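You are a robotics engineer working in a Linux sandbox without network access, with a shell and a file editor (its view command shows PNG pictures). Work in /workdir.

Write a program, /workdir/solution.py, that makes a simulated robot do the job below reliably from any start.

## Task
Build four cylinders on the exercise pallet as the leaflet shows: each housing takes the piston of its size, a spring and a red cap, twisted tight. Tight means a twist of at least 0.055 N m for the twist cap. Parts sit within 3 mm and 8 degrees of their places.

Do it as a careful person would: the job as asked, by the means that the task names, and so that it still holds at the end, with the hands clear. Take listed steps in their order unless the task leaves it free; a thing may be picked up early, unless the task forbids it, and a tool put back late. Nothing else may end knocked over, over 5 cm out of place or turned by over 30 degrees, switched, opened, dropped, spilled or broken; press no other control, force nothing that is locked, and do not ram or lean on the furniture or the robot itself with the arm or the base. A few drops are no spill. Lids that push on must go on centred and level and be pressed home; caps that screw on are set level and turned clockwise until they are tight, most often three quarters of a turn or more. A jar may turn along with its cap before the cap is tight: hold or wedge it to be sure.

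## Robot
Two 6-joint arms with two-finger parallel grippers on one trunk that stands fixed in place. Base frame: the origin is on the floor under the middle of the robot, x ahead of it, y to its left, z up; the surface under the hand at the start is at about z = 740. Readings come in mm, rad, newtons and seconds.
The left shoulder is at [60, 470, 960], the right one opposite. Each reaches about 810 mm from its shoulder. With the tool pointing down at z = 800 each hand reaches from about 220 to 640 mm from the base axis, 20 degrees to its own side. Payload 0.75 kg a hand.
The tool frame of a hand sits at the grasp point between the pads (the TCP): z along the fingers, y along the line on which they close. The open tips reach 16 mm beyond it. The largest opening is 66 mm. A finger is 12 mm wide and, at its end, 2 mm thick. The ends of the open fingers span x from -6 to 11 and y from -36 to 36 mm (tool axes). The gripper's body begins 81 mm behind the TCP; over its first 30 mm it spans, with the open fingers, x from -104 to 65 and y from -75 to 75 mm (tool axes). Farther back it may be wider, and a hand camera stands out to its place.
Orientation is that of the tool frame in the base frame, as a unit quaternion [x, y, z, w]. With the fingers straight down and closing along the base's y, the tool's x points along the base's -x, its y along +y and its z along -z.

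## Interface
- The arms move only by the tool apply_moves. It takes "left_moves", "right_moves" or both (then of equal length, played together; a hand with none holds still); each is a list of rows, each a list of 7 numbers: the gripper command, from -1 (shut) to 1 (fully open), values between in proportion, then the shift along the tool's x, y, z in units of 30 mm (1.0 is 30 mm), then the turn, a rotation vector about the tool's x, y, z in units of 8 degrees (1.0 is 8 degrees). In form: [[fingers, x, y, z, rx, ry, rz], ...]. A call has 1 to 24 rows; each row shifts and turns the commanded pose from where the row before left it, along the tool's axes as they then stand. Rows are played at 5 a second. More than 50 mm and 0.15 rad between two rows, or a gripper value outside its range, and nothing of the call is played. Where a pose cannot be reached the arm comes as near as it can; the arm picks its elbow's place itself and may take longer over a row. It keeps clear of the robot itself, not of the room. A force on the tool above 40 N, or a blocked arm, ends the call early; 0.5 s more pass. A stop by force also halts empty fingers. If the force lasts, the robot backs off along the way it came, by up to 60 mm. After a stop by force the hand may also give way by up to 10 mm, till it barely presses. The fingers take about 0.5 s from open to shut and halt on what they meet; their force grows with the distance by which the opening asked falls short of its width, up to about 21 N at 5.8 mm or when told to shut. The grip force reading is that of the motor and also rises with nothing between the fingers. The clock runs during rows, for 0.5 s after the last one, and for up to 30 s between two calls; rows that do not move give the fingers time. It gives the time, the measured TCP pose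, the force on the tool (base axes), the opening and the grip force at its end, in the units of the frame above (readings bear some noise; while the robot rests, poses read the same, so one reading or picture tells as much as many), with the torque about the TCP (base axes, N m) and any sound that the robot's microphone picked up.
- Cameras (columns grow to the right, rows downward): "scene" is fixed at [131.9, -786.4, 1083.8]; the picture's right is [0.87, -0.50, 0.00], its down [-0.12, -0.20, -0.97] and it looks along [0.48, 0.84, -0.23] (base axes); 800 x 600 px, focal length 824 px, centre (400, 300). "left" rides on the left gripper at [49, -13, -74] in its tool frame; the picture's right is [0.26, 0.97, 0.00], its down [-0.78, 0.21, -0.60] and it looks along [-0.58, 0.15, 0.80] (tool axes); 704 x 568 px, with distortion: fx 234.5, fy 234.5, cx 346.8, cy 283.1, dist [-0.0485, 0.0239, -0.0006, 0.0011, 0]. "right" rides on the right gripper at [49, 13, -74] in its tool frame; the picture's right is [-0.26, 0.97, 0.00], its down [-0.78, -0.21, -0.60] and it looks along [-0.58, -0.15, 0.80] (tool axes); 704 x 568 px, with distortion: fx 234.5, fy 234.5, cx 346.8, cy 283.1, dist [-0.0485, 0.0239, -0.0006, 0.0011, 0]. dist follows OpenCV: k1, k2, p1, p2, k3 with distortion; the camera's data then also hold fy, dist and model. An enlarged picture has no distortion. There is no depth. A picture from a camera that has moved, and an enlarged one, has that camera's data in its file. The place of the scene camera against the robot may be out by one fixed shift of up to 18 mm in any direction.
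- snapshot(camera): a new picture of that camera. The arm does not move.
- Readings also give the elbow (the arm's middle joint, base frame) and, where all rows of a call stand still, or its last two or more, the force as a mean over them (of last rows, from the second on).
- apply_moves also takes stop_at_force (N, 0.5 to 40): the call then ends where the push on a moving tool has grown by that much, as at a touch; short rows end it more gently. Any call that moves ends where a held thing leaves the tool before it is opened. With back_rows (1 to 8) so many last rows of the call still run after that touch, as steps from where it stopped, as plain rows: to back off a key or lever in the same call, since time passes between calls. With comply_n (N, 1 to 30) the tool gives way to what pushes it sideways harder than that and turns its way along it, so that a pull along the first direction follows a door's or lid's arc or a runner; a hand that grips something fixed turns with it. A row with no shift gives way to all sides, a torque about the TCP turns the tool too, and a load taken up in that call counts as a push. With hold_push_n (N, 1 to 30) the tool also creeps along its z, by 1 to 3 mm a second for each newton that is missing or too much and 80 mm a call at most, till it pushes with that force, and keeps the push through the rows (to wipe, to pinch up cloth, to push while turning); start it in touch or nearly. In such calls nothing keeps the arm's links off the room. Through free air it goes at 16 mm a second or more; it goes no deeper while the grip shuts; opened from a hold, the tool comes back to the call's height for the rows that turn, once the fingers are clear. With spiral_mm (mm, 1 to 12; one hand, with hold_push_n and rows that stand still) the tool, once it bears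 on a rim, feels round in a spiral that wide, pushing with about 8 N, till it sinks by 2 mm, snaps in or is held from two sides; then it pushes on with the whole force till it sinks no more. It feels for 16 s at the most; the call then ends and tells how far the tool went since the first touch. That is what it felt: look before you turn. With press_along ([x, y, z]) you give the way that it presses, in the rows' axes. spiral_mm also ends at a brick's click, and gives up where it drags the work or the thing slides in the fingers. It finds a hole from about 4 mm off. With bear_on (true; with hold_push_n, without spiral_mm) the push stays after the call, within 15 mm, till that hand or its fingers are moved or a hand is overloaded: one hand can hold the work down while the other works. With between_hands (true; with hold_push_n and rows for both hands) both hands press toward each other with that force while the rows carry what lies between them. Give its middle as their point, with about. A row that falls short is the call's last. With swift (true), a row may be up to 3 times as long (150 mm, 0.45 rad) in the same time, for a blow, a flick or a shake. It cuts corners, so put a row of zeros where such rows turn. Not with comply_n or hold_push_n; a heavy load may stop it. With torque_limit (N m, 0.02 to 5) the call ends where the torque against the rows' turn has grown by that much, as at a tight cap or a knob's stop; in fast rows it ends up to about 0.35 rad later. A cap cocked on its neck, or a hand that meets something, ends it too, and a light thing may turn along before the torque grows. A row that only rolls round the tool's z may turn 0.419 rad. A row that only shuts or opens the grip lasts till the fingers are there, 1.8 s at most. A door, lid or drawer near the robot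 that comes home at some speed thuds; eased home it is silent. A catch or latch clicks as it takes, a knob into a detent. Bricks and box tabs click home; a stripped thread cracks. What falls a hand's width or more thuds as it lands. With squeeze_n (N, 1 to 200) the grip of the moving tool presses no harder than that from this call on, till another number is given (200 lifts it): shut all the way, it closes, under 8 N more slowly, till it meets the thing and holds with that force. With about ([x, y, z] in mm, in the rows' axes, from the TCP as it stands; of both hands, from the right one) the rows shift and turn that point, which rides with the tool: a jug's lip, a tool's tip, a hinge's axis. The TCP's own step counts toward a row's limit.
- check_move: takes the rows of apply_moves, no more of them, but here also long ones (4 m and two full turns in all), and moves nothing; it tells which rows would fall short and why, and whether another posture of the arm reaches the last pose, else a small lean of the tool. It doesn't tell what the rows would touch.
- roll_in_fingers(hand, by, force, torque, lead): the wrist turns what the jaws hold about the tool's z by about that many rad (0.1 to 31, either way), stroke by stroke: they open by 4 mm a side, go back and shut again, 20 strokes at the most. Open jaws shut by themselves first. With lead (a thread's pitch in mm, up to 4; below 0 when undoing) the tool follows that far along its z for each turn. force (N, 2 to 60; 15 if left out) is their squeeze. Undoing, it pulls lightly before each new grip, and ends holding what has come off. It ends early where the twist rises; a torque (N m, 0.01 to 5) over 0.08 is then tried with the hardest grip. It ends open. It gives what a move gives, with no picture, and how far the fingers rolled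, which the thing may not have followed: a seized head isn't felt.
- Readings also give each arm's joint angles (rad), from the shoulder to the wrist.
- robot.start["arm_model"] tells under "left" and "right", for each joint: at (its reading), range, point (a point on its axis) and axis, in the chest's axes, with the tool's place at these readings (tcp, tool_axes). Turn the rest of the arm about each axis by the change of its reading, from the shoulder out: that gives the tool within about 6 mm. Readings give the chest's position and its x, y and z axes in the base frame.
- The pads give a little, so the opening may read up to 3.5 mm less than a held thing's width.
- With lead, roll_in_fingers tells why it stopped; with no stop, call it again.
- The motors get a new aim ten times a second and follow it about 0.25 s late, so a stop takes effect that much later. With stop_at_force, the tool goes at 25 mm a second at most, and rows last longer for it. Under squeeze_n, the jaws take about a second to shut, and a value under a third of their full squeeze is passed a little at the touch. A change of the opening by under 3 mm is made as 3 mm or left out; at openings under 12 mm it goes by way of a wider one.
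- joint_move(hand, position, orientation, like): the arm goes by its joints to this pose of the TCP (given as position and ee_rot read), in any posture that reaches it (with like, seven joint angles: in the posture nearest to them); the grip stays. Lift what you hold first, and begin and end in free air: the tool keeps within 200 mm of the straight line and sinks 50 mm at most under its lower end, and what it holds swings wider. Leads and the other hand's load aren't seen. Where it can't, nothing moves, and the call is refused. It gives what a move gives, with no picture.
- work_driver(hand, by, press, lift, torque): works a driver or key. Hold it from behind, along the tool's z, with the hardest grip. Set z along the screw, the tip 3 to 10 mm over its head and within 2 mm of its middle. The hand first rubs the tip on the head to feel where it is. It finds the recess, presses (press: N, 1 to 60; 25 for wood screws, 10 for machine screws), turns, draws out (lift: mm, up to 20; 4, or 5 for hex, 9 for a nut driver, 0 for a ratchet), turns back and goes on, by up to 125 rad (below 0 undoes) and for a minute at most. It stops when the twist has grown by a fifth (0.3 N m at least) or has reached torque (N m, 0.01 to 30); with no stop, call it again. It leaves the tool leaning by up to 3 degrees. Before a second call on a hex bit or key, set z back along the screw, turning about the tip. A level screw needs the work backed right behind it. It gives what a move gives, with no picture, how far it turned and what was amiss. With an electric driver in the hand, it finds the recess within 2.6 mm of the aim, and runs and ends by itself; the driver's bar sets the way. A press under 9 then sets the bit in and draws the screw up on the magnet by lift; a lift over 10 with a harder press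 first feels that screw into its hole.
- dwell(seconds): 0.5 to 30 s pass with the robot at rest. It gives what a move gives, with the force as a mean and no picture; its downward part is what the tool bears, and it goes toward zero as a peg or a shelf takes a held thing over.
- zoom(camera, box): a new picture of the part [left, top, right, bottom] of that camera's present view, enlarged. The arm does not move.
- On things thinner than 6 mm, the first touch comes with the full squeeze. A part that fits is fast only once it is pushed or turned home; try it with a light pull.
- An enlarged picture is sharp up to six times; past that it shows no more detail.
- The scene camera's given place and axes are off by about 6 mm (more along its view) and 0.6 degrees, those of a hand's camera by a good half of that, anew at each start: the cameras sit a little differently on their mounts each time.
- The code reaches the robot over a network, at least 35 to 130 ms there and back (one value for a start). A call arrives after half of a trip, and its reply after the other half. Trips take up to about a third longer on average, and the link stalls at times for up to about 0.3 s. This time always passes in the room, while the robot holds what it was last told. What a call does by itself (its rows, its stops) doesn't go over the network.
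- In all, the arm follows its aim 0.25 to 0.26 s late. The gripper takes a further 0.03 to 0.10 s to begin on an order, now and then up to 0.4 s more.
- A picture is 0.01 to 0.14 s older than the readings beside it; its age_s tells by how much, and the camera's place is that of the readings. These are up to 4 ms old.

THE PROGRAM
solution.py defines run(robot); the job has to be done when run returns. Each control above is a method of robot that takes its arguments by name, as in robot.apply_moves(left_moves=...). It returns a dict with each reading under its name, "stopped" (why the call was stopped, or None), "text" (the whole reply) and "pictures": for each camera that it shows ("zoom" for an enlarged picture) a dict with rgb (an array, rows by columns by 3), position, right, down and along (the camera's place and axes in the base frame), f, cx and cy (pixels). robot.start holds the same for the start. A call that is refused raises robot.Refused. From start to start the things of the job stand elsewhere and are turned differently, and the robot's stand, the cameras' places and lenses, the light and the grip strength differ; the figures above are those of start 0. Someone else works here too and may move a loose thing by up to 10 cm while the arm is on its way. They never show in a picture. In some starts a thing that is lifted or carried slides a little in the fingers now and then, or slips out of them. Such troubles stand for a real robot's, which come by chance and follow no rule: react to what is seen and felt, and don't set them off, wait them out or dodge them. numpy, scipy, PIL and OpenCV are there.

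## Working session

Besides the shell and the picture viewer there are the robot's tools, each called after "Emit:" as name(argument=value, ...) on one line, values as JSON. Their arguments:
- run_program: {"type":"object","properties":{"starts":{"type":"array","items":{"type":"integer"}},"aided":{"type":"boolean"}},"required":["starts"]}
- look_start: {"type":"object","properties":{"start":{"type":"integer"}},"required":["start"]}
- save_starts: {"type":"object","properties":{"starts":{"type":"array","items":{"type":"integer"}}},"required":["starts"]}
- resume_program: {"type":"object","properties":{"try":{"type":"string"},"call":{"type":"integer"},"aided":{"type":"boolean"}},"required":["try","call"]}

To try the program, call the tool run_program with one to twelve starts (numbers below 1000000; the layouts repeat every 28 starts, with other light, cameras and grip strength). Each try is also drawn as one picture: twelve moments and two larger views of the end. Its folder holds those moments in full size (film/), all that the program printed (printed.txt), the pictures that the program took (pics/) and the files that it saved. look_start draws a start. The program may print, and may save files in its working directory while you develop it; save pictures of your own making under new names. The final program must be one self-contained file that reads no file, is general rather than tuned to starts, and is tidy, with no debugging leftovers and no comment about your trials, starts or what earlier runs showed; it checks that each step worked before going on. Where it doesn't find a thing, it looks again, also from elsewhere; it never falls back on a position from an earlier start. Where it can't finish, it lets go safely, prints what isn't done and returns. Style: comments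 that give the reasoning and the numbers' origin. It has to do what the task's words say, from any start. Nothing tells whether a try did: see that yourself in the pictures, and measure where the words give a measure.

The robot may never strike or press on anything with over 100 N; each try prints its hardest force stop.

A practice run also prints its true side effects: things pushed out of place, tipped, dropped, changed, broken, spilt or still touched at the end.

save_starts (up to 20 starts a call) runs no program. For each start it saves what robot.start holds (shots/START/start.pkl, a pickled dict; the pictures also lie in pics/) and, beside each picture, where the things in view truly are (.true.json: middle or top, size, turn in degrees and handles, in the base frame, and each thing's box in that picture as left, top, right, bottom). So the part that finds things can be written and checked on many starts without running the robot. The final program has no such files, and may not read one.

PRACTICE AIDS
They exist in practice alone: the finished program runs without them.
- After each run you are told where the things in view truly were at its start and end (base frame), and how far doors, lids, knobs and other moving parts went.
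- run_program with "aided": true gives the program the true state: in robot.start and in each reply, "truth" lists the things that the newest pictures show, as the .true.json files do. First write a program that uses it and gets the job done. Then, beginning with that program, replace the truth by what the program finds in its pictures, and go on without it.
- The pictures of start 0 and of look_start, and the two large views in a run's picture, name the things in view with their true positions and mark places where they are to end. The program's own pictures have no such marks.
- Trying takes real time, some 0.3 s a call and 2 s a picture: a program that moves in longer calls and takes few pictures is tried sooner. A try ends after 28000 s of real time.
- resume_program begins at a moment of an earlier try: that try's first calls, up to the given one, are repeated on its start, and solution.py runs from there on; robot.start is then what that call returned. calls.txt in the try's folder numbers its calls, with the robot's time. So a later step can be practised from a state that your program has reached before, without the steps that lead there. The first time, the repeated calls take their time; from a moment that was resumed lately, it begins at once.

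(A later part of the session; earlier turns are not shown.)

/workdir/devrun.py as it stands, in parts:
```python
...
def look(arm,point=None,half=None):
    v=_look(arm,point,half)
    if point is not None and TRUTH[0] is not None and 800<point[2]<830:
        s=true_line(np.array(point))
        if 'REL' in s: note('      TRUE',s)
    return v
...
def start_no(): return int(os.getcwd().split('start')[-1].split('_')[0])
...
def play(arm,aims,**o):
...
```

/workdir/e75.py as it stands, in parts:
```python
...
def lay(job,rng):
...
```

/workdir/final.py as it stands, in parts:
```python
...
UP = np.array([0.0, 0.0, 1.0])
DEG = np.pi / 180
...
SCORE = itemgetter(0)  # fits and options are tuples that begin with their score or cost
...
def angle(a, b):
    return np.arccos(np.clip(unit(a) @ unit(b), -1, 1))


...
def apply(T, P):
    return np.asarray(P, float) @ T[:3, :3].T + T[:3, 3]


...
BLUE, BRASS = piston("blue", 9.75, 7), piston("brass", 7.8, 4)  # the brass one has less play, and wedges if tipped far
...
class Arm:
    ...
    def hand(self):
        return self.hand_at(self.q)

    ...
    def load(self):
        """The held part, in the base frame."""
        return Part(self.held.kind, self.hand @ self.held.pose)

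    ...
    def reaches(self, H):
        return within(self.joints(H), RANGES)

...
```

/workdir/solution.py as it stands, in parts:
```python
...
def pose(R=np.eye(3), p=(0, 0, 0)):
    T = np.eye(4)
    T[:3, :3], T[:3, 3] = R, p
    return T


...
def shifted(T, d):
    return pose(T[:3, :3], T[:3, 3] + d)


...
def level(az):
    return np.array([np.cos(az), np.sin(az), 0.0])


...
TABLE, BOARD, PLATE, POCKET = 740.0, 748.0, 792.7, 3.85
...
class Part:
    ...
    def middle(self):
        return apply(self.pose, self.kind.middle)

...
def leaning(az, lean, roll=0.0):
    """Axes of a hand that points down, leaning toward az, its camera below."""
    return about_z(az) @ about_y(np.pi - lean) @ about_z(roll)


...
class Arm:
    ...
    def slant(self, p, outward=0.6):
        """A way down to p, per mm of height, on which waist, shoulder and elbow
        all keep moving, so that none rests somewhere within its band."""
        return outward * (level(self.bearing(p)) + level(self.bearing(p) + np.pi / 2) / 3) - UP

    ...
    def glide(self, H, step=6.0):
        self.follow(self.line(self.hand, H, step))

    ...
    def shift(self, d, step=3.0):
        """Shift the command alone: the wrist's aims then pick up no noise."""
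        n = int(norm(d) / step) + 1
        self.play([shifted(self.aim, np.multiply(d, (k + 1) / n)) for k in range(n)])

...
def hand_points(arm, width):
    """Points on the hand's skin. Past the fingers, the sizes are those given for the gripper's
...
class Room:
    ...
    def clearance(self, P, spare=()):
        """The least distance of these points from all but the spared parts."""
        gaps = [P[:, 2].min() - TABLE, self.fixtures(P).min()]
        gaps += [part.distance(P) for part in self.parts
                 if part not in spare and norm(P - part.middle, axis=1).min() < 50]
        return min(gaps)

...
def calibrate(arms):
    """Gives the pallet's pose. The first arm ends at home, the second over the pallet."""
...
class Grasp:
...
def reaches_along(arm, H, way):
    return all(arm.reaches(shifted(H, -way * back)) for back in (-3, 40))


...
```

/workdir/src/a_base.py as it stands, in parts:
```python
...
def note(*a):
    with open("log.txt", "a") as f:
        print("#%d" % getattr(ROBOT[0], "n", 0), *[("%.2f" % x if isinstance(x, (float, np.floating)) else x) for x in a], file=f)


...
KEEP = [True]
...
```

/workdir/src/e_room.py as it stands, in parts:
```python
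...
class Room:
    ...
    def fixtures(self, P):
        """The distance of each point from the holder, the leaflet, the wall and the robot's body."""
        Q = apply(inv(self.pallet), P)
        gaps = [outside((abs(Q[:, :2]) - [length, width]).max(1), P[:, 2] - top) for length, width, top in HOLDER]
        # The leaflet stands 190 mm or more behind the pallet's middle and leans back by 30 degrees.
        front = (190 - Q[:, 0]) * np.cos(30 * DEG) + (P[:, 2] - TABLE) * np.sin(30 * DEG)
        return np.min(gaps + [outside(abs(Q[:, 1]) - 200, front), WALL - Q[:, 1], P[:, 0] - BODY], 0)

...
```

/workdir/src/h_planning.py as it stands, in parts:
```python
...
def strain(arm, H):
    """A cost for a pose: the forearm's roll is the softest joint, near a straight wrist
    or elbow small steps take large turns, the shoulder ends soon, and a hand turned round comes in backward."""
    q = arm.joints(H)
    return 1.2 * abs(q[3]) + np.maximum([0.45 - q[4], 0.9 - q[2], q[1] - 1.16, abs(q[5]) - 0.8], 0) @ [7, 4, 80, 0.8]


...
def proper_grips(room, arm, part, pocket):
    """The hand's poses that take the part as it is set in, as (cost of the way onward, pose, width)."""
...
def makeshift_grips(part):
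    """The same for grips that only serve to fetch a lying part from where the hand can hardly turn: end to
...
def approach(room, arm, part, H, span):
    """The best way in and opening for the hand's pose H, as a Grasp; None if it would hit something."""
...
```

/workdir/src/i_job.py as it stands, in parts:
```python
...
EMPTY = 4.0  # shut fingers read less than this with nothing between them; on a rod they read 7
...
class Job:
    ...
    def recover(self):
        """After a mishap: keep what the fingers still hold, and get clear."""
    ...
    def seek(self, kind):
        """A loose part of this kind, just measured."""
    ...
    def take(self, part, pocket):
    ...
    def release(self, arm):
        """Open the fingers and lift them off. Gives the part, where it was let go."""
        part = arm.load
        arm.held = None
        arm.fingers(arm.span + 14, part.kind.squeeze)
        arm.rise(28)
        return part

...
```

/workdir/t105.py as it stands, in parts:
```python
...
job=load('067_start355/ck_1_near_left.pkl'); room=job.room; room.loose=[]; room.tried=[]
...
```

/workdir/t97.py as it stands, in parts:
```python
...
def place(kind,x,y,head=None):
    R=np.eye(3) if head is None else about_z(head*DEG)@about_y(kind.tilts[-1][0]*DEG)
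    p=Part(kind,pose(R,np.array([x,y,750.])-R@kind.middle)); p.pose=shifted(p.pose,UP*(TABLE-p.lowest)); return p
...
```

```bash
cd /workdir && cat src/d_arm.py && cat devrun.py go.sh e75.py
```

```text
from c_parts import *  # DEV
# ---------------------------------------------------------------- the arms
# Lengths as robot.start["arm_model"] gives them. All six joints are counted
# here alike for both arms: three about z, three about y.

SHOULDER = {"left": np.array([60.0, 470, 960]), "right": np.array([60.0, -470, 960])}
UPPER, FORE, WRIST = np.array([59.55, 0, 300]), 300.0, 199.7
TIP = pose(p=(2.5, 0, 16))  # the hand's frame in the tool's
# The joints' ends, and the ranges for planning: these leave room for corrections,
# and keep the elbow and the wrist from getting straight.
ENDS = np.array([[-3.05, -1.81, 0.22, -3.05, 0.02, -3.05], [3.05, 1.22, 3.1, 3.05, 2.19, 3.05]])
RANGES = np.array([[-2.7, -1.7, 0.48, -2.7, 0.25, -2.7], [2.7, 1.2, 2.95, 2.7, 2.1, 2.7]])
# A joint moves only once its aim leads it by its band of friction (rad), and
# bears a load by leading further (N m per rad). Both are from the readings.
BAND = np.array([2.0, 17, 10.5, 3.5, 3.5, 3.5]) / 1000
STIFFNESS = np.array([67.0, 235, 270, 15, 122, 10])


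def about_y(a):
    return np.array([[np.cos(a), 0, np.sin(a)], [0, 1, 0], [-np.sin(a), 0, np.cos(a)]])


def about_z(a):
    return np.array([[np.cos(a), -np.sin(a), 0], [np.sin(a), np.cos(a), 0], [0, 0, 1]])


def forward(side, q):
    A = about_z(q[0]) @ about_y(q[1])
    B = A @ about_y(q[2])
    R = B @ about_z(q[3]) @ about_y(q[4]) @ about_z(q[5])
    return pose(R, SHOULDER[side] + A @ UPPER + B[:, 2] * FORE + R[:, 2] * WRIST)


def inverse(side, T):
    """The joints for a pose of the tool; out of reach, the elbow is straight."""
    w = T[:3, 3] - T[:3, 2] * WRIST - SHOULDER[side]
    upper, kink = norm(UPPER), np.arctan2(UPPER[0], UPPER[2])
    bend = np.arccos(np.clip((w @ w - upper ** 2 - FORE ** 2) / (2 * upper * FORE), -1, 1))
    az = np.arctan2(w[1], w[0])
    lift = np.arctan2(np.hypot(*w[:2]), w[2]) - np.arctan2(FORE * np.sin(bend), upper + FORE * np.cos(bend))
    M = (about_z(az) @ about_y(lift + bend)).T @ T[:3, :3]
    return np.array([az, lift - kink, bend + kink, np.arctan2(M[1, 2], M[0, 2]),
                     np.arccos(np.clip(M[2, 2], -1, 1)), np.arctan2(M[2, 1], -M[2, 0])])


def within(q, bounds):
    return (q > bounds[0]).all() and (q < bounds[1]).all()


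def leaning(az, lean, roll=0.0):
    """Axes of a hand that points down, leaning toward az, its camera below."""
    return about_z(az) @ about_y(np.pi - lean) @ about_z(roll)


def camera_of(picture):
    axes = np.c_[picture["right"], picture["down"], picture["along"]]
    return pose(Rotation.from_matrix(axes).as_matrix(), picture["position"])


class Mishap(Exception):
    """Something went wrong that another try may mend."""


class Arm:
    def __init__(self, robot, side):
        self.robot, self.side = robot, side
        self.errors = np.zeros(12)  # joint offsets, turn of the camera, shift of the shoulder
        self.read(robot.start)
        self.lens = {k: v for k, v in robot.start["pictures"][side].items() if k != "rgb"}
        self.size = np.array(robot.start["pictures"][side]["rgb"].shape[1::-1], float)
        self.given_mount = inv(self.hand) @ camera_of(self.lens)
        self.aim, self.opening = forward(side, self.q), 66.0
        self.sag = np.array([0, -0.012, 0, 0, -0.002, 0])  # the middle of each band, learnt as it goes
        self.way = np.zeros(6)  # the way each joint last moved
        self.adrift = False
        self.home = pose(leaning(0, 0), [330, 0.7 * SHOULDER[side][1], 900])
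        self.table = np.full(3, 128.0)  # the table's colour in its camera
        self.held = None  # the part in the fingers, its pose in the hand's frame
        self.span = 0.0  # its width between them

    def read(self, reply):
        """The joints are worked out from the tool's pose, which reads finer than they do."""
        R = Rotation.from_quat(reply[self.side + "_ee_rot"]).as_matrix()
        self.q = inverse(self.side, pose(R, reply[self.side + "_position"]))
        self.width = reply[self.side + "_width"]
        self.reply = reply

    def hand_at(self, q, errors=None):
        e = self.errors if errors is None else errors
        return shifted(forward(self.side, q + e[:6]), e[9:]) @ TIP

    def mount(self, errors=None):
        return pose(rot((self.errors if errors is None else errors)[6:9])) @ self.given_mount

    @property
    def hand(self):
        return self.hand_at(self.q)

    @property
    def load(self):
        """The held part, in the base frame."""
        return Part(self.held.kind, self.hand @ self.held.pose)

    def joints(self, H):
        return inverse(self.side, shifted(H @ inv(TIP), -self.errors[9:])) - self.errors[:6]

    def reaches(self, H):
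        return within(self.joints(H), RANGES)

    def bearing(self, p):
        """The azimuth of a point, seen from the shoulder."""
        return np.arctan2(p[1] - SHOULDER[self.side][1], p[0] - SHOULDER[self.side][0])

    def slant(self, p, outward=0.6):
        """A way down to p, per mm of height, on which waist, shoulder and elbow
        all keep moving, so that none rests somewhere within its band."""
        return outward * (level(self.bearing(p)) + level(self.bearing(p) + np.pi / 2) / 3) - UP

    def play(self, aims, **options):
        """Send the tool's commanded pose through these poses, a row to each."""
        poses, rows = [self.aim], []
        for T in aims:
            d, a = apart(poses[-1], T)
            n = int(max(d / 48, a / 0.14)) + 1  # a row's limits are 50 mm and 0.15 rad
            poses += [between(poses[-1], T, (k + 1) / n) for k in range(n)]
        for A, B in zip(poses, poses[1:]):
            if not within(inverse(self.side, B), ENDS):
                raise Mishap("a joint would come to its end")
            step = inv(A) @ B
            rows.append([float(x) for x in (self.opening / 33 - 1, *step[:3, 3] / 30, *rotvec(step[:3, :3]) / (8 * DEG))])
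        for k in range(0, len(rows), 24):
            self.read(self.robot.apply_moves(**{self.side + "_moves": rows[k:k + 24]}, **options))
            self.aim = poses[min(k + 24, len(rows))]
            if self.reply["stopped"]:
                self.halted()
            if "out of reach" in self.reply["text"]:
                self.fall_short()

    def aim_for(self, q):
        return forward(self.side, np.clip(q, ENDS[0] + 0.01, ENDS[1] - 0.01))

    def halted(self):
        """After a stop the commanded pose is the measured one."""
        self.aim, self.way = self.aim_for(self.q), np.zeros(6)
        raise Mishap(self.reply["stopped"])

    def fall_short(self):
        """The robot has then changed its commanded pose, which can only be guessed until anchor sets it."""
        self.aim, self.way, self.adrift = self.aim_for(self.q + self.sag), np.zeros(6), True
        raise Mishap("the arm fell short")

    def anchor(self):
        """Set the commanded pose outright, in free air. Close to the trunk that is refused, so poses ahead and above are tried too."""
        quaternion = Rotation.from_matrix(self.aim[:3, :3]).as_quat().tolist()
        for aim in [shifted(self.aim, [away, 0, away]) for away in (0, 40, 80)]:
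            if self.adrift:
                with suppress(self.robot.Refused):
                    self.read(self.robot.joint_move(hand=self.side, position=aim[:3, 3].tolist(), orientation=quaternion,
                                                    like=self.reply[self.side + "_joint angles"]))
                    self.aim, self.adrift = aim, False
                    if self.reply["stopped"]:
                        self.halted()

    def follow(self, path, first=()):
        """Lead the joints along a path of readings, after playing the aims first."""
        aims, last = [*first], self.q
        for q in path:
            moving = abs(q - last) > 0.0009
            self.way = np.where(moving, np.sign(q - last), self.way)
            last = np.where(moving, q, last)
            aims.append(self.aim_for(q + self.sag + self.way * BAND))
        self.play(aims + aims[-1:])
        d, a = apart(self.hand, self.hand_at(path[-1]))
        if d > 15 or a > 0.05: note("LAG", self.side, d, a)  # DEV
        if (d > 35 or a > 0.1) and not self.adrift:  # friction makes half of that at the most
            self.fall_short()
        self.sag += 0.15 * np.clip(path[-1] - self.q, -0.02, 0.02)

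    def arc(self, q, lift=0.0):
        """Joints on the way to q, easing in and out at 5 rows a second. The
        shoulder rises by lift (rad) first, and comes down last."""
        d, a = apart(self.hand, self.hand_at(q))
        n = int(max(d / 30, a / 0.09, abs(q - self.q).max() / 0.12) + 25 * lift) + 2
        t = np.linspace(0, 1, n + 1)[1:, None]
        along = (1 - np.cos(np.pi * t)) / 2
        if lift:
            along = (1 - np.cos(np.pi * np.clip(1.25 * t - 0.125, 0, 1))) / 2
        return list(self.q + (q - self.q) * along - lift * np.sin(np.pi * t) * np.eye(6)[1])

    def line(self, A, B, step):
        """Joints on the straight way from A to B, step mm apart."""
        d, a = apart(A, B)
        n = int(max(d / step, a / 0.06)) + 1
        return [self.joints(between(A, B, (k + 1) / n)) for k in range(n)]

    def glide(self, H, step=6.0):
        self.follow(self.line(self.hand, H, step))

    def rise(self, height):
        """Go up, the shoulder first. Its band is the widest: till its aim
        has crossed that, the other joints would only drag the hand sideways."""
        now = inverse(self.side, self.aim)
        self.follow(self.line(shifted(self.hand, 12 * UP), shifted(self.hand, height * UP), 5),
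                    [self.aim_for(now - [0, a, 0, 0, 0, 0]) for a in (0.015, 0.03, 0.042, 0.054)])

    @property
    def lag(self):
        """How far the hand is above its command. Each mm that it grows at a touch is about 0.7 N."""
        return self.hand[2, 3] - self.aim[2, 3]

    def shift(self, d, step=3.0):
        """Shift the command alone: the wrist's aims then pick up no noise."""
        n = int(norm(d) / step) + 1
        self.play([shifted(self.aim, np.multiply(d, (k + 1) / n)) for k in range(n)])

    def home_in(self, H, way, bounds, point=(0, 0, 0)):
        """Bring a point of the hand down the way to where H has it. A small correcting step would leave
        some joints stuck and jerk others, so after a miss it backs off and comes
        down again with its command corrected. True once it is within bounds (outward, sideways, up)."""
        def missing():
            return apply(self.hand, point) - apply(H, point)

        if missing()[2] > 10:
            self.glide(shifted(H, -10 * way))
        lags = []
        for _ in range(7):
            # A good part of each miss is chance, so it is corrected by two thirds.
            end = shifted(self.aim, -missing() * (1 if missing()[2] > 6 else 0.67))
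            aims = [shifted(end, -way * h) for h in (14, 10, 6.5, 3.5, 1.2, 0)]
            if missing()[2] > 6:
                aims = aims[2:]
            else:  # each joint's aim has to cross its band before the joint turns back
                now = inverse(self.side, self.aim)
                back = inverse(self.side, aims[0]) - now
                slack = np.clip(4 * back, -2 * BAND, 2 * BAND) - [0, 0.004, 0, 0, 0, 0]
                aims = [forward(self.side, now + slack + back * t) for t in (0.3, 0.7, 1)] + aims
            self.play(aims)
            miss = missing() @ about_z(self.bearing(H[:3, 3]))
            note("    home", miss)  # DEV
            if (abs(miss) < bounds).all():
                return True
            lags.append(self.lag)
            if lags[-1] > lags[0] + 6:  # it is resting on something
                break
        return False

    def bearing_down(self, H, force, onward=None):
        """The aim at which the hand stands at H and presses straight down with
        this force, its joints on the point of moving toward the pose onward."""
        q = self.joints(H)
        lever = np.array([H[2, 3] - self.hand_at(q + 1e-4 * e)[2, 3] for e in np.eye(6)]) * 10  # in m
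        way = 0 if onward is None else np.clip((self.joints(onward) - q) / 0.002, -1, 1)
        return forward(self.side, q + self.sag + way * np.minimum(BAND, 0.008) + force * lever / STIFFNESS)

    def twist(self, p):
        """The torque on the tool about the upright through p, in N m; it includes the joints' friction."""
        lever = ((self.hand @ inv(TIP))[:3, 3] - p) / 1000
        return (self.reply[self.side + "_ft_torque"] + np.cross(lever, self.reply[self.side + "_force"]))[2]

    def fingers(self, opening, squeeze=200):
        self.opening = min(opening, 66.0)
        self.play([self.aim] * 3, squeeze_n=squeeze)

    def look(self, point=None, half=None):
        """A picture; given a point, enlarged to half mm on each side of it."""
        if point is None:
            picture = self.robot.snapshot(camera=self.side)["pictures"][self.side]
        else:
            L = self.lens
            d = apply(inv(self.hand @ self.mount()), point)
            across = unit(np.cross([0, 1, 0], d))
            rim = [d + s * half * v for v in (across, unit(np.cross(d, across))) for s in (1, -1)]
            K = np.array([[L["f"], 0, L["cx"]], [0, L["fy"], L["cy"]], [0, 0, 1]])
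            uv = cv2.projectPoints(np.array(rim), np.zeros(3), np.zeros(3), K, np.array(L["dist"]))[0][:, 0]
            box = self.size * np.clip((np.ptp(uv, axis=0) / self.size).max(), 1 / 6, 0.99)  # sharp up to six times
            corner = np.clip((uv.min(0) + uv.max(0) - box) / 2, 0, self.size - box - 0.01)
            picture = self.robot.zoom(camera=self.side, box=[float(x) for x in (*corner, *corner + box)])["pictures"]["zoom"]
        view = View(picture, self.hand @ self.mount(), self.table)
        view.covers = [(Fingers(self.width), self.hand)]
        return view
# dev harness
import sys; sys.path.insert(0,'/workdir/src')
import pickle,os,glob,json,time,traceback
import a_base
from i_job import *
import c_parts
TIMES=[]
SHAPES={**{k.name:k.shape for k in KINDS},**{k.name+' bulk':k.bulk for k in KINDS},'pallet':PALLET,'blue end':ROD_ENDS[BLUE],'brass end':ROD_ENDS[BRASS]}
a_base.NAMES.update({id(S):n for n,S in SHAPES.items()})
KIND={k.name:k for k in KINDS}
def loadview(path):
    d=np.load(path); covers,items,extra=pickle.loads(d['rest'].tobytes())
    v=View(dict(rgb=cv2.imdecode(d['png'],1),f=float(d['f']),cx=d['centre'][0]+.5,cy=d['centre'][1]+.5),d['camera'],d['table'])
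    v.covers=[(SHAPES[n] if isinstance(n,str) else Fingers(n),T) for n,T in covers]
    return v,items,extra
class Counted:
    def __init__(s,robot,n=0): s.__dict__.update(r=robot,n=n,start=robot.start,Refused=robot.Refused)
    def __getattr__(s,name):
        if name.startswith('__'): raise AttributeError(name)
        def f(**k):
            if s.n>LIMIT[0]: raise Stop()
            s.n+=1; t=time.time(); r=getattr(s.r,name)(**k); rows=len(k.get('left_moves',k.get('right_moves',[])))
            TIMES.append((name,rows,time.time()-t,len(r.get('pictures',{}))))
            if r.get('stopped'): note('STOPPED',r['stopped'])
            if 'truth' in r and name=='zoom': TRUTH[0]=r['truth']
            if r.get('sound'): note('SOUND',r['sound'])
            return r
        return f
    def __getstate__(s): return {'n':s.n}
    def __setstate__(s,d): s.__dict__.update(d)
TRUTH=[None]
_note=a_base.note
def true_line(near):
    T=TRUTH[0]
    if T is None: return ''
    things=T['things'] if isinstance(T,dict) else T
    D={t['name'].split()[-1]:t for t in things if norm(np.array(t['centre'][:2])-near[:2])<30}
    s=' '.join(f"{k}{np.array(t['centre'][:2],int)} t{t['tilt']} z{np.array(t['foot_top_z'],int)}" for k,t in D.items() if k in('cap','housing'))
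    return s+(' yaw %d REL %d'%(D['housing']['yaw'],(D['cap']['yaw']-D['housing']['yaw'])%360) if 'cap' in D and 'housing' in D else '')
_look=Arm.look
def look(arm,point=None,half=None):
    v=_look(arm,point,half)
    if point is not None and TRUTH[0] is not None and 800<point[2]<830:
        s=true_line(np.array(point))
        if 'REL' in s: note('      TRUE',s)
    return v
Arm.look=look
class Stop(BaseException): pass
class Pk(pickle.Pickler):
    def persistent_id(s,o): return o.name if isinstance(o,Kind) else None
class Un(pickle.Unpickler):
    def find_class(s,m,n): return super().find_class('i_job' if n=='Part' else m,n)
    def persistent_load(s,n): return [k for k in KINDS if k.name==n][0]
STOP=[None]; LIMIT=[10**6]; BUDGET=[170]; T0=time.time()
def checkpoint(job,name):
    rb=job.arms[0].robot
    for a in job.arms: a.reply={k:v for k,v in a.reply.items() if k!='pictures'}
    with open(f"ck_{name.replace(' ','_')}.pkl",'wb') as f: Pk(f).dump(job)
    note('=====',name,'t',int(job.arm.reply['time_s']),'real',int(time.time()-T0))
    LIMIT[0]=rb.n+BUDGET[0]
    if STOP[0] and name.startswith(STOP[0]): raise Stop()
Job.checkpoint=checkpoint
def load(path):
    return Un(open(path if path.startswith('/') else '/workdir/runs/'+path,'rb')).load()
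def start_no(): return int(os.getcwd().split('start')[-1].split('_')[0])
def main(robot,resume=None,stop=None,work=None):
    STOP[0]=stop
    if resume:
        job=load(resume); rb=job.arms[0].robot; rb.__dict__.update(r=robot,start=robot.start,Refused=robot.Refused)
    else:
        rb=Counted(robot); job=Job(rb)
    a_base.ROBOT[0]=rb
    try:
        (work or Job.work)(job); job.leave(); job.report(); print('DONE')
    except Stop: print('stop')
    except Exception:
        e=traceback.format_exc(); note(e); print(e[-200:])
    for n in {t[0] for t in TIMES}: note(n,len([t for t in TIMES if t[0]==n]),'rows',sum(t[1] for t in TIMES if t[0]==n),'time',sum(t[2] for t in TIMES if t[0]==n))
    note('cpu',time.process_time())
    print('calls',rb.n,'real',int(time.time()-T0))
# ---- chaos: drop the held part somewhere on its way, to practise the recovery
CHAOS={'p':0,'left':0,'kinds':None,'rng':None}
_play=Arm.play
def play(arm,aims,**o):
    C=CHAOS
    if arm.held and C['left']>0 and len(aims)>6 and (C['kinds'] is None or arm.held.kind.name.split()[-1] in C['kinds']) and C['rng'].random()<C['p']:
        C['left']-=1; k=int(C['rng'].integers(4,len(aims)))
        _play(arm,aims[:k],**o); op=arm.opening
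        note('CHAOS drop',arm.held.kind.name,arm.load.middle)
        arm.opening=min(66,arm.span+10); _play(arm,[arm.aim]*3); arm.opening=op; _play(arm,[arm.aim]*4)
        arm.reply['stopped']='chaos: the held thing left the tool'
        raise Mishap(arm.reply['stopped'])
    return _play(arm,aims,**o)
Arm.play=play
def chaos(p,left,kinds=None,seed=0):
    CHAOS.update(p=p,left=left,kinds=kinds,rng=np.random.default_rng(start_no()+seed)); BUDGET[0]=300
#!/bin/bash
# go.sh [resume-run ck] stop
if [ $# -ge 3 ]; then R="resume='$1/ck_$2.pkl',"; grep "===== ${2//_/ }" runs/$1/log.txt; S=$3; else R=""; S=$1; fi
printf "import sys; sys.path.insert(0,'/workdir')\nimport devrun\ndef run(robot): devrun.main(robot,${R}stop='$S')\n" > /workdir/solution.py
cd /workdir; python3 -c "import devrun"
from devrun import *
import i_job, h_planning
realplan=i_job.plan
def lay(job,rng):
    arm=job.arm; kind=arm.held.kind; X=arm.held.pose; room=job.room
    stage=apply(room.pallet,[-185,20,TABLE-PLATE]); b=job.arms[0].bearing(stage); opts=[]
    for tilt in (kind.tilts[-1][0],90,80,70):
        for spin in range(-180,180,9):
            for dh in (0,-30,30,90,-90,180):
                R=about_z(b+dh*DEG)@about_y(tilt*DEG)@about_z(spin*DEG); p=Part(kind,pose(R,stage)); T=shifted(p.pose,UP*(TABLE-p.lowest)); H=T@inv(X)
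                if H[2,2]<-0.62 and abs(H[2,1])<0.4 and reaches_along(arm,H,-UP): opts.append((abs(dh)/10+abs(tilt-kind.tilts[-1][0])/10+strain(arm,H)+5*abs(H[2,1]),H))
    for c,H in sorted(opts,key=SCORE):
        if room.clearance(apply(H,hand_points(arm,arm.span+14)))>1: break
    else: return job.set_down(arm,'near left')
    job.travel(arm,shifted(H,7*UP)); lag=arm.lag
    for _ in range(2):
        if arm.load.lowest>TABLE+1: arm.shift(-UP*(arm.load.lowest-TABLE))
    room.loose.append(job.release(arm))
def work(job):
    room=job.room; room.pallet=calibrate(job.arms[::-1]); LIMIT[0]=10**6; a_base.KEEP[0]=False
    s=start_no(); rng=np.random.default_rng(s+SEED); kind=(BLUE,BRASS)[s%2]; t0=time.time(); part=None
    while time.time()-t0<SECS:
        try:
            room.tried=[]; par=None; i_job.plan=realplan; kind.squeeze=200
            if part is None: part=job.seek(kind)
            if part.lies and part.middle[0]<430 and abs(part.middle[1])<200:
                par=params(rng); best=None; heading=np.arctan2(part.pose[1,2],part.pose[0,2]); lean=par['lean']*DEG
                def grasp_for(part,arm,sg):
                    heading=np.arctan2(part.pose[1,2],part.pose[0,2]); az=heading+sg*par['askew']*DEG
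                    p=apply(part.pose,UP*2.2)+(4*np.sin(lean)+par['out'])*level(az)-sg*par['off']*level(heading+np.pi/2)
                    p[2]=max(part.lowest+2.2+5.05*np.sin(lean),p[2]-3); H=pose(leaning(az,lean),p); span=2*kind.hull[0][0]
                    if reaches_along(arm,H,arm.slant(p)) and room.clearance(apply(H,hand_points(arm,40)),[part])>1:
                        return Grasp(strain(arm,H),arm,H,arm.slant(p),span,span+16+2*abs(par['off']))
                G=[(g.cost,g,sg) for sg in (1,-1) for g in [grasp_for(part,job.arms[0],sg)] if g and g.cost<3]
                if G:
                    _,best,sg=min(G,key=SCORE); kind.squeeze=par['sq']; i_job.plan=lambda room,arms,part,pocket:grasp_for(part,job.arms[0],sg)
                else:
                    par=None; arm=job.arms[0]; p=apply(part.pose,UP*15); p[2]=TABLE+2.5
                    H=min((pose(leaning(heading+k*np.pi,0),p) for k in (0,1)),key=lambda H:abs(arm.joints(H)[5]))
                    if arm.reaches(H): i_job.plan=lambda *a:Grasp(0,arm,H,arm.slant(p),8.5,30)
            try:
                job.take(part,'near left')
            except Mishap as m:
                if par: note('TRIAL',kind.name.split()[0],json.dumps(par),0 if 'did not close' in str(m) else -1,'%.1f'%job.arm.width,str(m)[:30])
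                raise
            if par:
                w=job.arm.width; X=job.arm.held.pose; job.measure_held(job.arm)
                note('TRIAL',kind.name.split()[0],json.dumps(par),1 if w>12 else 0,'%.1f'%w,'turn %.0f'%(angle(X[:3,2],job.arm.held.pose[:3,2])/DEG))
            i_job.plan=realplan; lay(job,rng); part=room.loose[-1] if par else None
        except (Mishap,job.arm.robot.Refused) as m:
            note('MISHAP',m); job.recover(); part=None; i_job.plan=realplan
            if job.arm.held: lay(job,rng)
SECS=600; SEED=0
def params(rng):
    return dict(askew=int(rng.choice([22,32])),sq=int(rng.choice([200,6])),off=int(rng.choice([0,6])),out=float(rng.choice([0,2.5])),lean=40)
```

```bash
cd /workdir && cat t107.py; echo ------; cat t105.py; echo ------; cat t97.py; ls shots | head -40 | tr '\n' ' '; cat ed.py; cat sm.sh L.sh
```

```text
from t105 import *
for kind,x,y,h in ((BLUE,644,106,160),(BRASS,638,116,130),(BLUE,646,135,-90),(BLUE,641,126,185),(BRASS,649,129,-90)):
    p=place(kind,x,y,h); t=time.time(); g=plan(room,job.arms,p,'near left')
    print(kind.name,x,y,h,'fix %.1f'%room.fixtures(apply(p.pose,kind.skin)).min(),g and 'cost %.1f span %s open %s lean %.0f az %.0f roll %.2f'%(g.cost,g.span,g.opening,np.arccos(-g.hand[2,2])/DEG,np.arctan2(g.hand[1,2],g.hand[0,2])/DEG,g.hand[2,0]),'%.1fs'%(time.time()-t))
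------
from dv import *
from t97 import place
job=load('067_start355/ck_1_near_left.pkl'); room=job.room; room.loose=[]; room.tried=[]
print(room.pallet[:3,3],np.arctan2(room.pallet[1,0],room.pallet[0,0])/DEG)
arm=job.arms[0]
def table(p,height,span,turn):
    heading=np.arctan2(p.pose[1,2],p.pose[0,2])
    print(p.kind.name,p.middle,'heading',heading/DEG,'fix',room.fixtures(apply(p.pose,p.kind.skin)).min(),'grip',height)
    for sgn in (1,-1):
      leans=range(24,50,3)
      print('  %2d '%sgn+' '.join('%9d'%l for l in leans))
      for az in range(-90,21,10):
        row=[]
        for lean in leans:
            L=sgn*lean*DEG; a=(az+(0 if sgn>0 else 180))*DEG
            q=apply(p.pose,UP*height)+4*np.sin(L)*level(a); q[2]=max(p.lowest+2.2+5.05*abs(np.sin(L)),0 if turn else q[2]-3)
            H=pose(leaning(a,L),q)
            if not arm.reaches(H): row.append('        .'); continue
            P=apply(H,hand_points(arm,round(span+11)))
            r='R' if not reaches_along(arm,H,arm.slant(q)) else ' '
            row.append('%s%4.0f/%3.0f'%(r,room.clearance(P[120:],[p]),room.fixtures(P[:120]).min()))
        print('%4d '%az+' '.join(row))
if __name__=='__main__':
  for kind,x,y,h in ((BLUE,641,106,160),(BRASS,636,116,130),(BLUE,646,135,-90)):
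    p=place(kind,x,y,h); table(p,2.2,2*kind.hull[0][0],0)
    g=plan(room,job.arms,p,'near left'); print(g and (g.cost,g.span,g.opening,np.arccos(-g.hand[2,2])/DEG,np.arctan2(g.hand[1,2],g.hand[0,2])/DEG))
------
from dv import *
job=load('067_start357/ck_0_near_right.pkl'); room=job.room; room.loose=[]; room.tried=[]
for p in LEAFLET:
    if not room.built[p]: room.build_in(p,LEAFLET[p][0])
def place(kind,x,y,head=None):
    R=np.eye(3) if head is None else about_z(head*DEG)@about_y(kind.tilts[-1][0]*DEG)
    p=Part(kind,pose(R,np.array([x,y,750.])-R@kind.middle)); p.pose=shifted(p.pose,UP*(TABLE-p.lowest)); return p
def row(kind,x,head,ys):
    s=''
    for y in ys:
        p=place(kind,x,y,head)
        if room.fixtures(apply(p.pose,kind.skin)).min()<0: s+='  .'; continue
        g=plan(room,job.arms,p,'near right'); s+='%3d'%min(99,g.cost) if g else '  X'
    return s
if __name__=='__main__':
    ys=range(200,-141,-20)
    for a in sys.argv[1:]:
        k,h=a.split(':'); kind=globals()[k]; head=None if h=='s' else int(h)
        print('%-10s'%a,''.join('%3d'%(y//10) for y in ys))
        for x in (700,680,660,640,600): print('%-10d'%x,row(kind,x,head,ys),flush=True)
0 1 10 11 12 13 14 15 16 17 18 19 2 20 21 22 23 24 25 26 27 3 4 5 6 7 8 9 def sub(p,*pairs):
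    p='/workdir/src/'+p; s=open(p).read()
    for a,b in pairs:
        assert s.count(a)==1,(p,a,s.count(a))
        s=s.replace(a,b)
    open(p,'w').write(s)
def block(p,start,end,new):
    p='/workdir/src/'+p; s=open(p).read(); assert s.count(start)==1,(p,start,s.count(start)); i=s.index(start); j=s.index(end,i) if end else len(s)
    open(p,'w').write(s[:i]+new+s[j:])
#!/bin/bash
for d in /workdir/runs/${1}_*; do echo "## $(basename $d) $(grep '=====' $d/log.txt | tail -1) $(grep cpu $d/log.txt | cut -d' ' -f2-)"; grep "MISHAP\|CHAOS\|SOUND\|GONE\|astray\|False\|Error\|Unfinished\|spare -\|LAG" $d/log.txt | cut -c1-${2:-110} | uniq -f1 | head -${3:-14}; grep GAIN $d/log.txt | cut -d' ' -f4- | tr '\n' '|'; echo; done
#!/bin/bash
# L.sh RUN_startS from to [drop-regex]
echo "## $1"; awk -v a=$2 -v b=$3 '{n=substr($1,2)+0; if(n>=a&&n<=b)print}' /workdir/runs/$1/log.txt | grep -v "travel\|recognise [a-z ]* 0\.[0-4]\|home \[\|${4:-zzzz}" | cut -c1-${5:-140} | tr -s ' '
```

```bash
cd /workdir && ls shots/19 shots/19/pics && python3 - <<'E'
import json,glob
for s in range(28):
    seen={}
    for f in glob.glob(f'shots/{s}/**/*.true.json',recursive=True):
        T=json.load(open(f)); T=T['things'] if isinstance(T,dict) else T
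        for t in T:
            seen[(t['name'],tuple(round(x) for x in t.get('centre',t.get('middle',[0,0,0]))))]=t
    if s==19:
        for k,t in list(seen.items()):
            if 'piston' in k[0] or 'pallet' in k[0]: print({a:b for a,b in t.items() if a!='box'})
E
```

```text
shots/19:
pics
start.pkl

shots/19/pics:
000_left.json
000_left.png
000_left.true.json
000_right.json
000_right.png
000_right.true.json
000_scene.json
000_scene.png
000_scene.true.json
{'name': 'narrow piston', 'centre': [575.0, 334.0, 760.0], 'size': [16.0, 16.0, 24.0], 'yaw': 157.0, 'tilt': 0, 'foot_top_z': [748.0, 772.0]}
{'name': 'piston spring', 'centre': [537.0, -163.0, 756.0], 'size': [14.0, 14.0, 17.0], 'yaw': -171.0, 'tilt': 0, 'foot_top_z': [748.0, 765.0]}
{'name': 'wide piston', 'centre': [611.0, 395.0, 760.0], 'size': [20.0, 19.0, 24.0], 'yaw': 62.0, 'tilt': 0, 'foot_top_z': [748.0, 772.0]}
{'name': 'piston spring', 'centre': [525.0, -195.0, 756.0], 'size': [14.0, 14.0, 17.0], 'yaw': -90.0, 'tilt': 0, 'foot_top_z': [748.0, 765.0]}
{'name': 'wide piston', 'centre': [646.0, 131.0, 747.0], 'size': [20.0, 19.0, 24.0], 'yaw': -164.0, 'tilt': 104, 'foot_top_z': [731.0, 763.0]}
{'name': 'piston spring', 'centre': [431.0, -230.0, 748.0], 'size': [14.0, 14.0, 17.0], 'yaw': 154.0, 'tilt': 0, 'foot_top_z': [740.0, 757.0]}
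{'name': 'wide piston', 'centre': [472.0, 200.0, 760.0], 'size': [20.0, 19.0, 24.0], 'yaw': -71.0, 'tilt': 0, 'foot_top_z': [748.0, 772.0]}
{'name': 'piston spring', 'centre': [492.0, -283.0, 756.0], 'size': [14.0, 14.0, 17.0], 'yaw': 82.0, 'tilt': 0, 'foot_top_z': [748.0, 765.0]}
```

```bash
cd /workdir && cat > t110.py <<'E'
from t105 import *
import h_planning as hp
def best_of(p,gen):
    out=[]
    for arm in job.arms:
        for cost,H,span in gen(arm):
            if arm.reaches(H):
                out.append((cost+strain(arm,H)+8*abs(H[2,1])+2*abs(angle(H[:3,2],-UP)-22*DEG),arm,H,span))
    best={}
    for cost,arm,H,span in sorted(out,key=SCORE):
        if span in best and cost>=best[span].cost: continue
        g=approach(room,arm,p,H,span)
        if g and (span not in best or g.cost+cost<best[span].cost): g.cost+=cost; best[span]=g
    return best
def desc(g): return 'cost %.1f span %s open %s lean %.0f az %.0f roll %.2f'%(g.cost,g.span,g.opening,np.arccos(-g.hand[2,2])/DEG,np.arctan2(g.hand[1,2],g.hand[0,2])/DEG,g.hand[2,1])
if __name__=='__main__':
  for kind,x,y,h in ((BLUE,646,133,-90),(BRASS,649,131,-90),(BLUE,641,106,160),(BRASS,636,116,130),(BLUE,640,92,170)):
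    p=place(kind,x,y,h); print(kind.name,x,y,h,'fix %.1f'%room.fixtures(apply(p.pose,kind.skin)).min())
    for s,g in best_of(p,lambda arm:[*proper_grips(room,arm,p,'near left'),*makeshift_grips(p)]).items(): print('   ',desc(g))
E
python3 t110.py
```

```text
[521.2  37.5 792.7] 0.5437517771125082
blue piston 646 133 -90 fix 11.8
    cost 37.0 span 25 open 36 lean 30 az -18 roll 0.00
    cost 31.8 span 19.5 open 35.5 lean 38 az -69 roll 0.00
brass piston 649 131 -90 fix 14.8
    cost 35.4 span 25 open 36 lean 30 az -21 roll 0.00
    cost 36.4 span 15.6 open 31.6 lean 42 az -69 roll 0.00
blue piston 641 106 160 fix -1.9
    cost 39.6 span 19.5 open 26.5 lean 35 az -47 roll 0.00
brass piston 636 116 130 fix -0.1
blue piston 640 92 170 fix -2.5
```

```bash
cd /workdir && cat > e77.py <<'E'
from devrun import *
import i_job, h_planning
from e75 import lay
realplan=i_job.plan
def grasp_for(room,part,arm,par,sg,side):
    heading=np.arctan2(part.pose[1,2],part.pose[0,2]); lean=par['lean']*DEG
    height,span,turn=part.kind.makeshifts[par['type']=='ends']
    az=heading+(turn+side+sg*par['askew'])*DEG
    p=apply(part.pose,UP*height)+(4*np.sin(lean)+par['out'])*level(az)
    p[2]=max(part.lowest+2.2+5.05*np.sin(lean),0 if turn else p[2]-3); H=pose(leaning(az,lean),p)
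    if reaches_along(arm,H,arm.slant(p)) and room.clearance(apply(H,hand_points(arm,42)),[part])>1:
        return Grasp(strain(arm,H),arm,H,arm.slant(p),span,span+(11 if turn else 16))
def work(job):
    room=job.room; room.pallet=calibrate(job.arms[::-1]); LIMIT[0]=10**6; a_base.KEEP[0]=False
    s=start_no(); rng=np.random.default_rng(s+SEED); kind=(BLUE,BRASS)[s%2]; t0=time.time(); part=None; arm=job.arms[0]
    while time.time()-t0<SECS:
        try:
            room.tried=[]; i_job.plan=realplan; G=None
            if part is None: part=job.seek(kind)
            if part.lies and 270<part.middle[0]<400 and -80<part.middle[1]<220:
                for _ in range(30):
                    par=params(rng)
                    G=[(g.cost,sg,side) for sg in (1,-1) for side in (0,180) for g in [grasp_for(room,part,arm,par,sg,side)] if g and g.cost<3]
                    if G: break
            if G:
                _,sg,side=min(G,key=SCORE); par['side']=side; i_job.plan=lambda room,arms,part,pocket:grasp_for(room,part,arm,par,sg,side)
                before=part.middle; hd=np.arctan2(part.pose[1,2],part.pose[0,2])
                try: job.take(part,'near left')
                except Mishap as m:
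                    note('TRIAL',kind.name.split()[0],json.dumps(par),0 if 'did not close' in str(m) else -1,'%.1f'%arm.width,str(m)[:30]); raise
                arm.play([arm.aim]*2); arm.look(arm.load.middle,40)
                note('TRIAL',kind.name.split()[0],json.dumps(par),1 if arm.width>EMPTY else 0,'%.1f'%arm.width)
                arm.glide(shifted(arm.hand,UP*(TABLE+6-arm.load.lowest)),5); arm.shift(-UP*max(0,arm.load.lowest-TABLE-0.5))
                room.loose.append(job.release(arm)); job.last_seen[kind]=before; part=None
            else:
                job.take(part,'near left'); lay(job,rng); job.last_seen[kind]=room.loose[-1].middle; part=None
        except (Mishap,job.arm.robot.Refused) as m:
            note('MISHAP',m); job.recover(); part=None; i_job.plan=realplan
            if job.arm.held: lay(job,rng)
SECS=480; SEED=0
def params(rng):
    t=str(rng.choice(['disc','ends']))
    return dict(type=t,askew=int(rng.choice([21,30])),out=float(rng.choice([0,2.5]) if t=='ends' else 2.5),lean=40 if t=='disc' else 32)
E
printf "import sys; sys.path.insert(0,'/workdir')\nimport devrun,e77\ndef run(robot): devrun.main(robot,work=e77.work)\n" > solution.py; python3 -c "import e77"; cat t108.py
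```

```text
import glob,json,re,sys,collections
R=[]
for f in glob.glob('runs/%s_*/log.txt'%sys.argv[1]):
    for l in open(f):
        if 'TRIAL' in l:
            m=re.search(r'TRIAL (\w+) (\{.*\}) (-?\d) (\S+) (.*)',l); d=json.loads(m[2]); d.update(kind=m[1],ok=int(m[3]),w=float(m[4]),rest=m[5],id=f.split('/')[1]+':'+l.split()[0][1:]); R.append(d)
print(len(R),'arrive fail',sum(r['ok']<0 for r in R)); R=[r for r in R if r['ok']>=0]
keys=[k for k in R[0] if k not in('ok','w','rest','id')]
for k in keys:
    print(k,{v:'%d/%d'%(sum(r['ok'] for r in R if r[k]==v),sum(r[k]==v for r in R)) for v in sorted({r[k] for r in R})})
for r in sorted(R,key=lambda r:[r[k] for k in keys]):
    if not r['ok'] or len(sys.argv)>2: print(*[r[k] for k in keys],r['ok'],r['w'],r['rest'],r['id'])
```

Emit:
run_program(starts=[1008,1011,1010,1017])

```text
start 1008: the program ran to its end; ended at 396 s after 239 calls; force stops 0; side effects: none; picture: runs/077_start1008/film.png
truly, at the start (base frame, mm): narrow housing middle [678.0, 380.0, 757.0], turned -113.0 degrees; piston spring middle [691.0, -351.0, 747.0], turned -92.0 degrees; wide housing middle [556.0, 338.0, 760.0], turned -47.0 degrees; wide piston middle [480.0, 419.0, 760.0], turned 178.0 degrees; piston spring middle [562.0, -361.0, 756.0], turned 169.0 degrees; wide housing middle [634.0, 450.0, 758.0], turned -96.0 degrees; wide piston middle [469.0, 323.0, 760.0], turned 77.0 degrees; piston spring middle [407.0, -256.0, 748.0], turned -173.0 degrees; wide housing middle [525.0, 189.0, 760.0], turned -11.0 degrees; wide piston middle [656.0, 317.0, 760.0], turned -78.0 degrees; piston spring middle [513.0, -224.0, 756.0], turned 100.0 degrees; twist cap middle [611.0, -140.0, 762.0], turned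 -89.0 degrees; twist cap middle [611.0, -210.0, 762.0], turned -64.0 degrees; twist cap middle [612.0, -279.0, 762.0], turned -39.0 degrees; twist cap middle [613.0, -349.0, 762.0], turned -14.0 degrees; exercise pallet middle [520.0, 35.0, 772.0], turned -90.0 degrees
truly, at the end (base frame, mm): narrow housing middle [678.0, 380.0, 757.0], turned -113.0 degrees; piston spring middle [691.0, -351.0, 747.0], turned -92.0 degrees; wide housing middle [556.0, 338.0, 760.0], turned -47.0 degrees; wide piston middle [480.0, 419.0, 760.0], turned 178.0 degrees; piston spring middle [562.0, -361.0, 756.0], turned 169.0 degrees; wide housing middle [634.0, 450.0, 758.0], turned -96.0 degrees; wide piston middle [345.0, -29.0, 752.0], turned 49.0 degrees; piston spring middle [407.0, -256.0, 748.0], turned -173.0 degrees; wide housing middle [525.0, 189.0, 760.0], turned -11.0 degrees; wide piston middle [656.0, 317.0, 760.0], turned -78.0 degrees; piston spring middle [513.0, -224.0, 756.0], turned 100.0 degrees; twist cap middle [611.0, -140.0, 762.0], turned -89.0 degrees; twist cap middle [611.0, -210.0, 762.0], turned -64.0 degrees; twist cap middle [612.0, -279.0, 762.0], turned -39.0 degrees; twist cap middle [613.0, -349.0, 762.0], turned -14.0 degrees; hose plug middle [498.0, -422.0, 746.0], turned -90.0 degrees
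Not done: the far left cylinder lacks its silver housing, brass piston, black spring, red cap.
Not done: the far right cylinder lacks its yellow housing, blue piston, black spring, red cap.
Not done: the near left cylinder lacks its green housing, blue piston, black spring, red cap.
Not done: the near right cylinder lacks its green housing, blue piston, black spring, red cap.
DONE
calls 239 real 557

start 1011: the program ran to its end; ended at 417 s after 248 calls; force stops 0; side effects: none; picture: runs/077_start1011/film.png
truly, at the start (base frame, mm): narrow housing middle [456.0, 254.0, 758.0], turned 127.0 degrees; narrow piston middle [639.0, 257.0, 760.0], turned -17.0 degrees; piston spring middle [673.0, -90.0, 748.0], turned 0.0 degrees; wide housing middle [601.0, 170.0, 760.0], turned -77.0 degrees; wide piston middle [438.0, 315.0, 747.0], turned 39.0 degrees; piston spring middle [558.0, -171.0, 756.0], turned -122.0 degrees; wide housing middle [483.0, 424.0, 760.0], turned -31.0 degrees; wide piston middle [587.0, 469.0, 748.0], turned -35.0 degrees; piston spring middle [427.0, -280.0, 748.0], turned -157.0 degrees; wide housing middle [604.0, 324.0, 760.0], turned 118.0 degrees; wide piston middle [566.0, 253.0, 760.0], turned -173.0 degrees; piston spring middle [472.0, -233.0, 756.0], turned -53.0 degrees; twist cap middle [610.0, -126.0, 762.0], turned -90.0 degrees; twist cap middle [610.0, -195.0, 762.0], turned -65.0 degrees; twist cap middle [610.0, -265.0, 762.0], turned -40.0 degrees; twist cap middle [610.0, -335.0, 762.0], turned -15.0 degrees
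truly, at the end (base frame, mm): narrow piston middle [344.0, 36.0, 752.0], turned -61.0 degrees; piston spring middle [673.0, -90.0, 748.0], turned 0.0 degrees; wide housing middle [601.0, 170.0, 760.0], turned -77.0 degrees; piston spring middle [558.0, -171.0, 756.0], turned -122.0 degrees; wide housing middle [483.0, 424.0, 760.0], turned -31.0 degrees; wide piston middle [587.0, 469.0, 748.0], turned -35.0 degrees; piston spring middle [427.0, -280.0, 748.0], turned -157.0 degrees; wide housing middle [604.0, 324.0, 760.0], turned 118.0 degrees; wide piston middle [566.0, 253.0, 760.0], turned -173.0 degrees; piston spring middle [472.0, -233.0, 756.0], turned -53.0 degrees; twist cap middle [610.0, -126.0, 762.0], turned -90.0 degrees; twist cap middle [610.0, -195.0, 762.0], turned -65.0 degrees; twist cap middle [610.0, -265.0, 762.0], turned -40.0 degrees; twist cap middle [610.0, -335.0, 762.0], turned -15.0 degrees; hose plug middle [498.0, -422.0, 746.0], turned -90.0 degrees; hose plug middle [498.0, -458.0, 746.0], turned 90.0 degrees
Not done: the far left cylinder lacks its silver housing, brass piston, black spring, red cap.
Not done: the far right cylinder lacks its yellow housing, blue piston, black spring, red cap.
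Not done: the near left cylinder lacks its green housing, blue piston, black spring, red cap.
Not done: the near right cylinder lacks its green housing, blue piston, black spring, red cap.
DONE
calls 248 real 588

start 1010: the program ran to its end; ended at 413 s after 254 calls; force stops 0; side effects: none; picture: runs/077_start1010/film.png
truly, at the start (base frame, mm): narrow housing middle [467.0, 232.0, 760.0], turned -71.0 degrees; narrow piston middle [621.0, 329.0, 760.0], turned 71.0 degrees; piston spring middle [646.0, -358.0, 756.0], turned -17.0 degrees; wide housing middle [645.0, 200.0, 760.0], turned 97.0 degrees; wide piston middle [453.0, 423.0, 755.0], turned -127.0 degrees; piston spring middle [476.0, -187.0, 756.0], turned -70.0 degrees; wide housing middle [452.0, 307.0, 757.0], turned 48.0 degrees; wide piston middle [589.0, 133.0, 747.0], turned 16.0 degrees; piston spring middle [495.0, -289.0, 756.0], turned -100.0 degrees; wide housing middle [671.0, 272.0, 759.0], turned -4.0 degrees; wide piston middle [621.0, 276.0, 760.0], turned -168.0 degrees; piston spring middle [457.0, -351.0, 756.0], turned -36.0 degrees; twist cap middle [599.0, -134.0, 762.0], turned -91.0 degrees; twist cap middle [598.0, -204.0, 762.0], turned -66.0 degrees; twist cap middle [597.0, -273.0, 762.0], turned -41.0 degrees; twist cap middle [595.0, -343.0, 762.0], turned -16.0 degrees
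truly, at the end (base frame, mm): narrow housing middle [467.0, 232.0, 760.0], turned -71.0 degrees; narrow piston middle [621.0, 329.0, 760.0], turned 71.0 degrees; piston spring middle [646.0, -358.0, 756.0], turned -17.0 degrees; wide housing middle [645.0, 200.0, 760.0], turned 97.0 degrees; wide piston middle [453.0, 423.0, 755.0], turned -127.0 degrees; piston spring middle [476.0, -187.0, 756.0], turned -70.0 degrees; wide housing middle [452.0, 307.0, 757.0], turned 48.0 degrees; wide piston middle [589.0, 133.0, 747.0], turned 16.0 degrees; piston spring middle [495.0, -289.0, 756.0], turned -100.0 degrees; wide housing middle [671.0, 272.0, 759.0], turned -4.0 degrees; wide piston middle [344.0, -28.0, 752.0], turned 157.0 degrees; piston spring middle [457.0, -351.0, 756.0], turned -36.0 degrees; twist cap middle [599.0, -134.0, 762.0], turned -91.0 degrees; twist cap middle [598.0, -204.0, 762.0], turned -66.0 degrees; twist cap middle [597.0, -273.0, 762.0], turned -41.0 degrees; twist cap middle [595.0, -343.0, 762.0], turned -16.0 degrees
Not done: the far left cylinder lacks its silver housing, brass piston, black spring, red cap.
Not done: the far right cylinder lacks its yellow housing, blue piston, black spring, red cap.
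Not done: the near left cylinder lacks its green housing, blue piston, black spring, red cap.
Not done: the near right cylinder lacks its green housing, blue piston, black spring, red cap.
DONE
calls 254 real 596

start 1017: the program ran to its end; ended at 418 s after 269 calls; force stops 0; side effects: none; picture: runs/077_start1017/film.png
truly, at the start (base frame, mm): narrow housing middle [586.0, 373.0, 760.0], turned 52.0 degrees; narrow piston middle [487.0, 235.0, 760.0], turned 50.0 degrees; piston spring middle [524.0, -180.0, 756.0], turned 20.0 degrees; wide housing middle [484.0, 331.0, 760.0], turned -166.0 degrees; wide piston middle [604.0, 178.0, 760.0], turned -130.0 degrees; piston spring middle [665.0, -371.0, 756.0], turned 16.0 degrees; wide housing middle [671.0, 418.0, 759.0], turned -155.0 degrees; wide piston middle [432.0, 404.0, 747.0], turned -142.0 degrees; piston spring middle [509.0, -257.0, 756.0], turned -159.0 degrees; wide housing middle [585.0, 238.0, 760.0], turned 154.0 degrees; wide piston middle [525.0, 196.0, 760.0], turned -90.0 degrees; piston spring middle [443.0, -240.0, 748.0], turned -64.0 degrees; twist cap middle [626.0, -135.0, 762.0], turned -92.0 degrees; twist cap middle [623.0, -205.0, 762.0], turned -67.0 degrees; twist cap middle [620.0, -274.0, 762.0], turned -42.0 degrees; twist cap middle [618.0, -344.0, 762.0], turned -17.0 degrees
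truly, at the end (base frame, mm): narrow housing middle [586.0, 373.0, 760.0], turned 52.0 degrees; narrow piston middle [345.0, 36.0, 752.0], turned 11.0 degrees; piston spring middle [524.0, -180.0, 756.0], turned 20.0 degrees; wide housing middle [484.0, 331.0, 760.0], turned -166.0 degrees; wide piston middle [604.0, 178.0, 760.0], turned -130.0 degrees; piston spring middle [665.0, -371.0, 756.0], turned 16.0 degrees; wide housing middle [671.0, 418.0, 759.0], turned -155.0 degrees; wide piston middle [432.0, 404.0, 747.0], turned -142.0 degrees; piston spring middle [509.0, -257.0, 756.0], turned -159.0 degrees; wide housing middle [585.0, 238.0, 760.0], turned 154.0 degrees; wide piston middle [525.0, 196.0, 760.0], turned -90.0 degrees; piston spring middle [443.0, -240.0, 748.0], turned -64.0 degrees; twist cap middle [626.0, -135.0, 762.0], turned -92.0 degrees; twist cap middle [623.0, -205.0, 762.0], turned -67.0 degrees; twist cap middle [620.0, -274.0, 762.0], turned -42.0 degrees; twist cap middle [618.0, -344.0, 762.0], turned -17.0 degrees
Not done: the far left cylinder lacks its silver housing, brass piston, black spring, red cap.
Not done: the far right cylinder lacks its yellow housing, blue piston, black spring, red cap.
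Not done: the near left cylinder lacks its green housing, blue piston, black spring, red cap.
Not done: the near right cylinder lacks its green housing, blue piston, black spring, red cap.
DONE
calls 269 real 592
```

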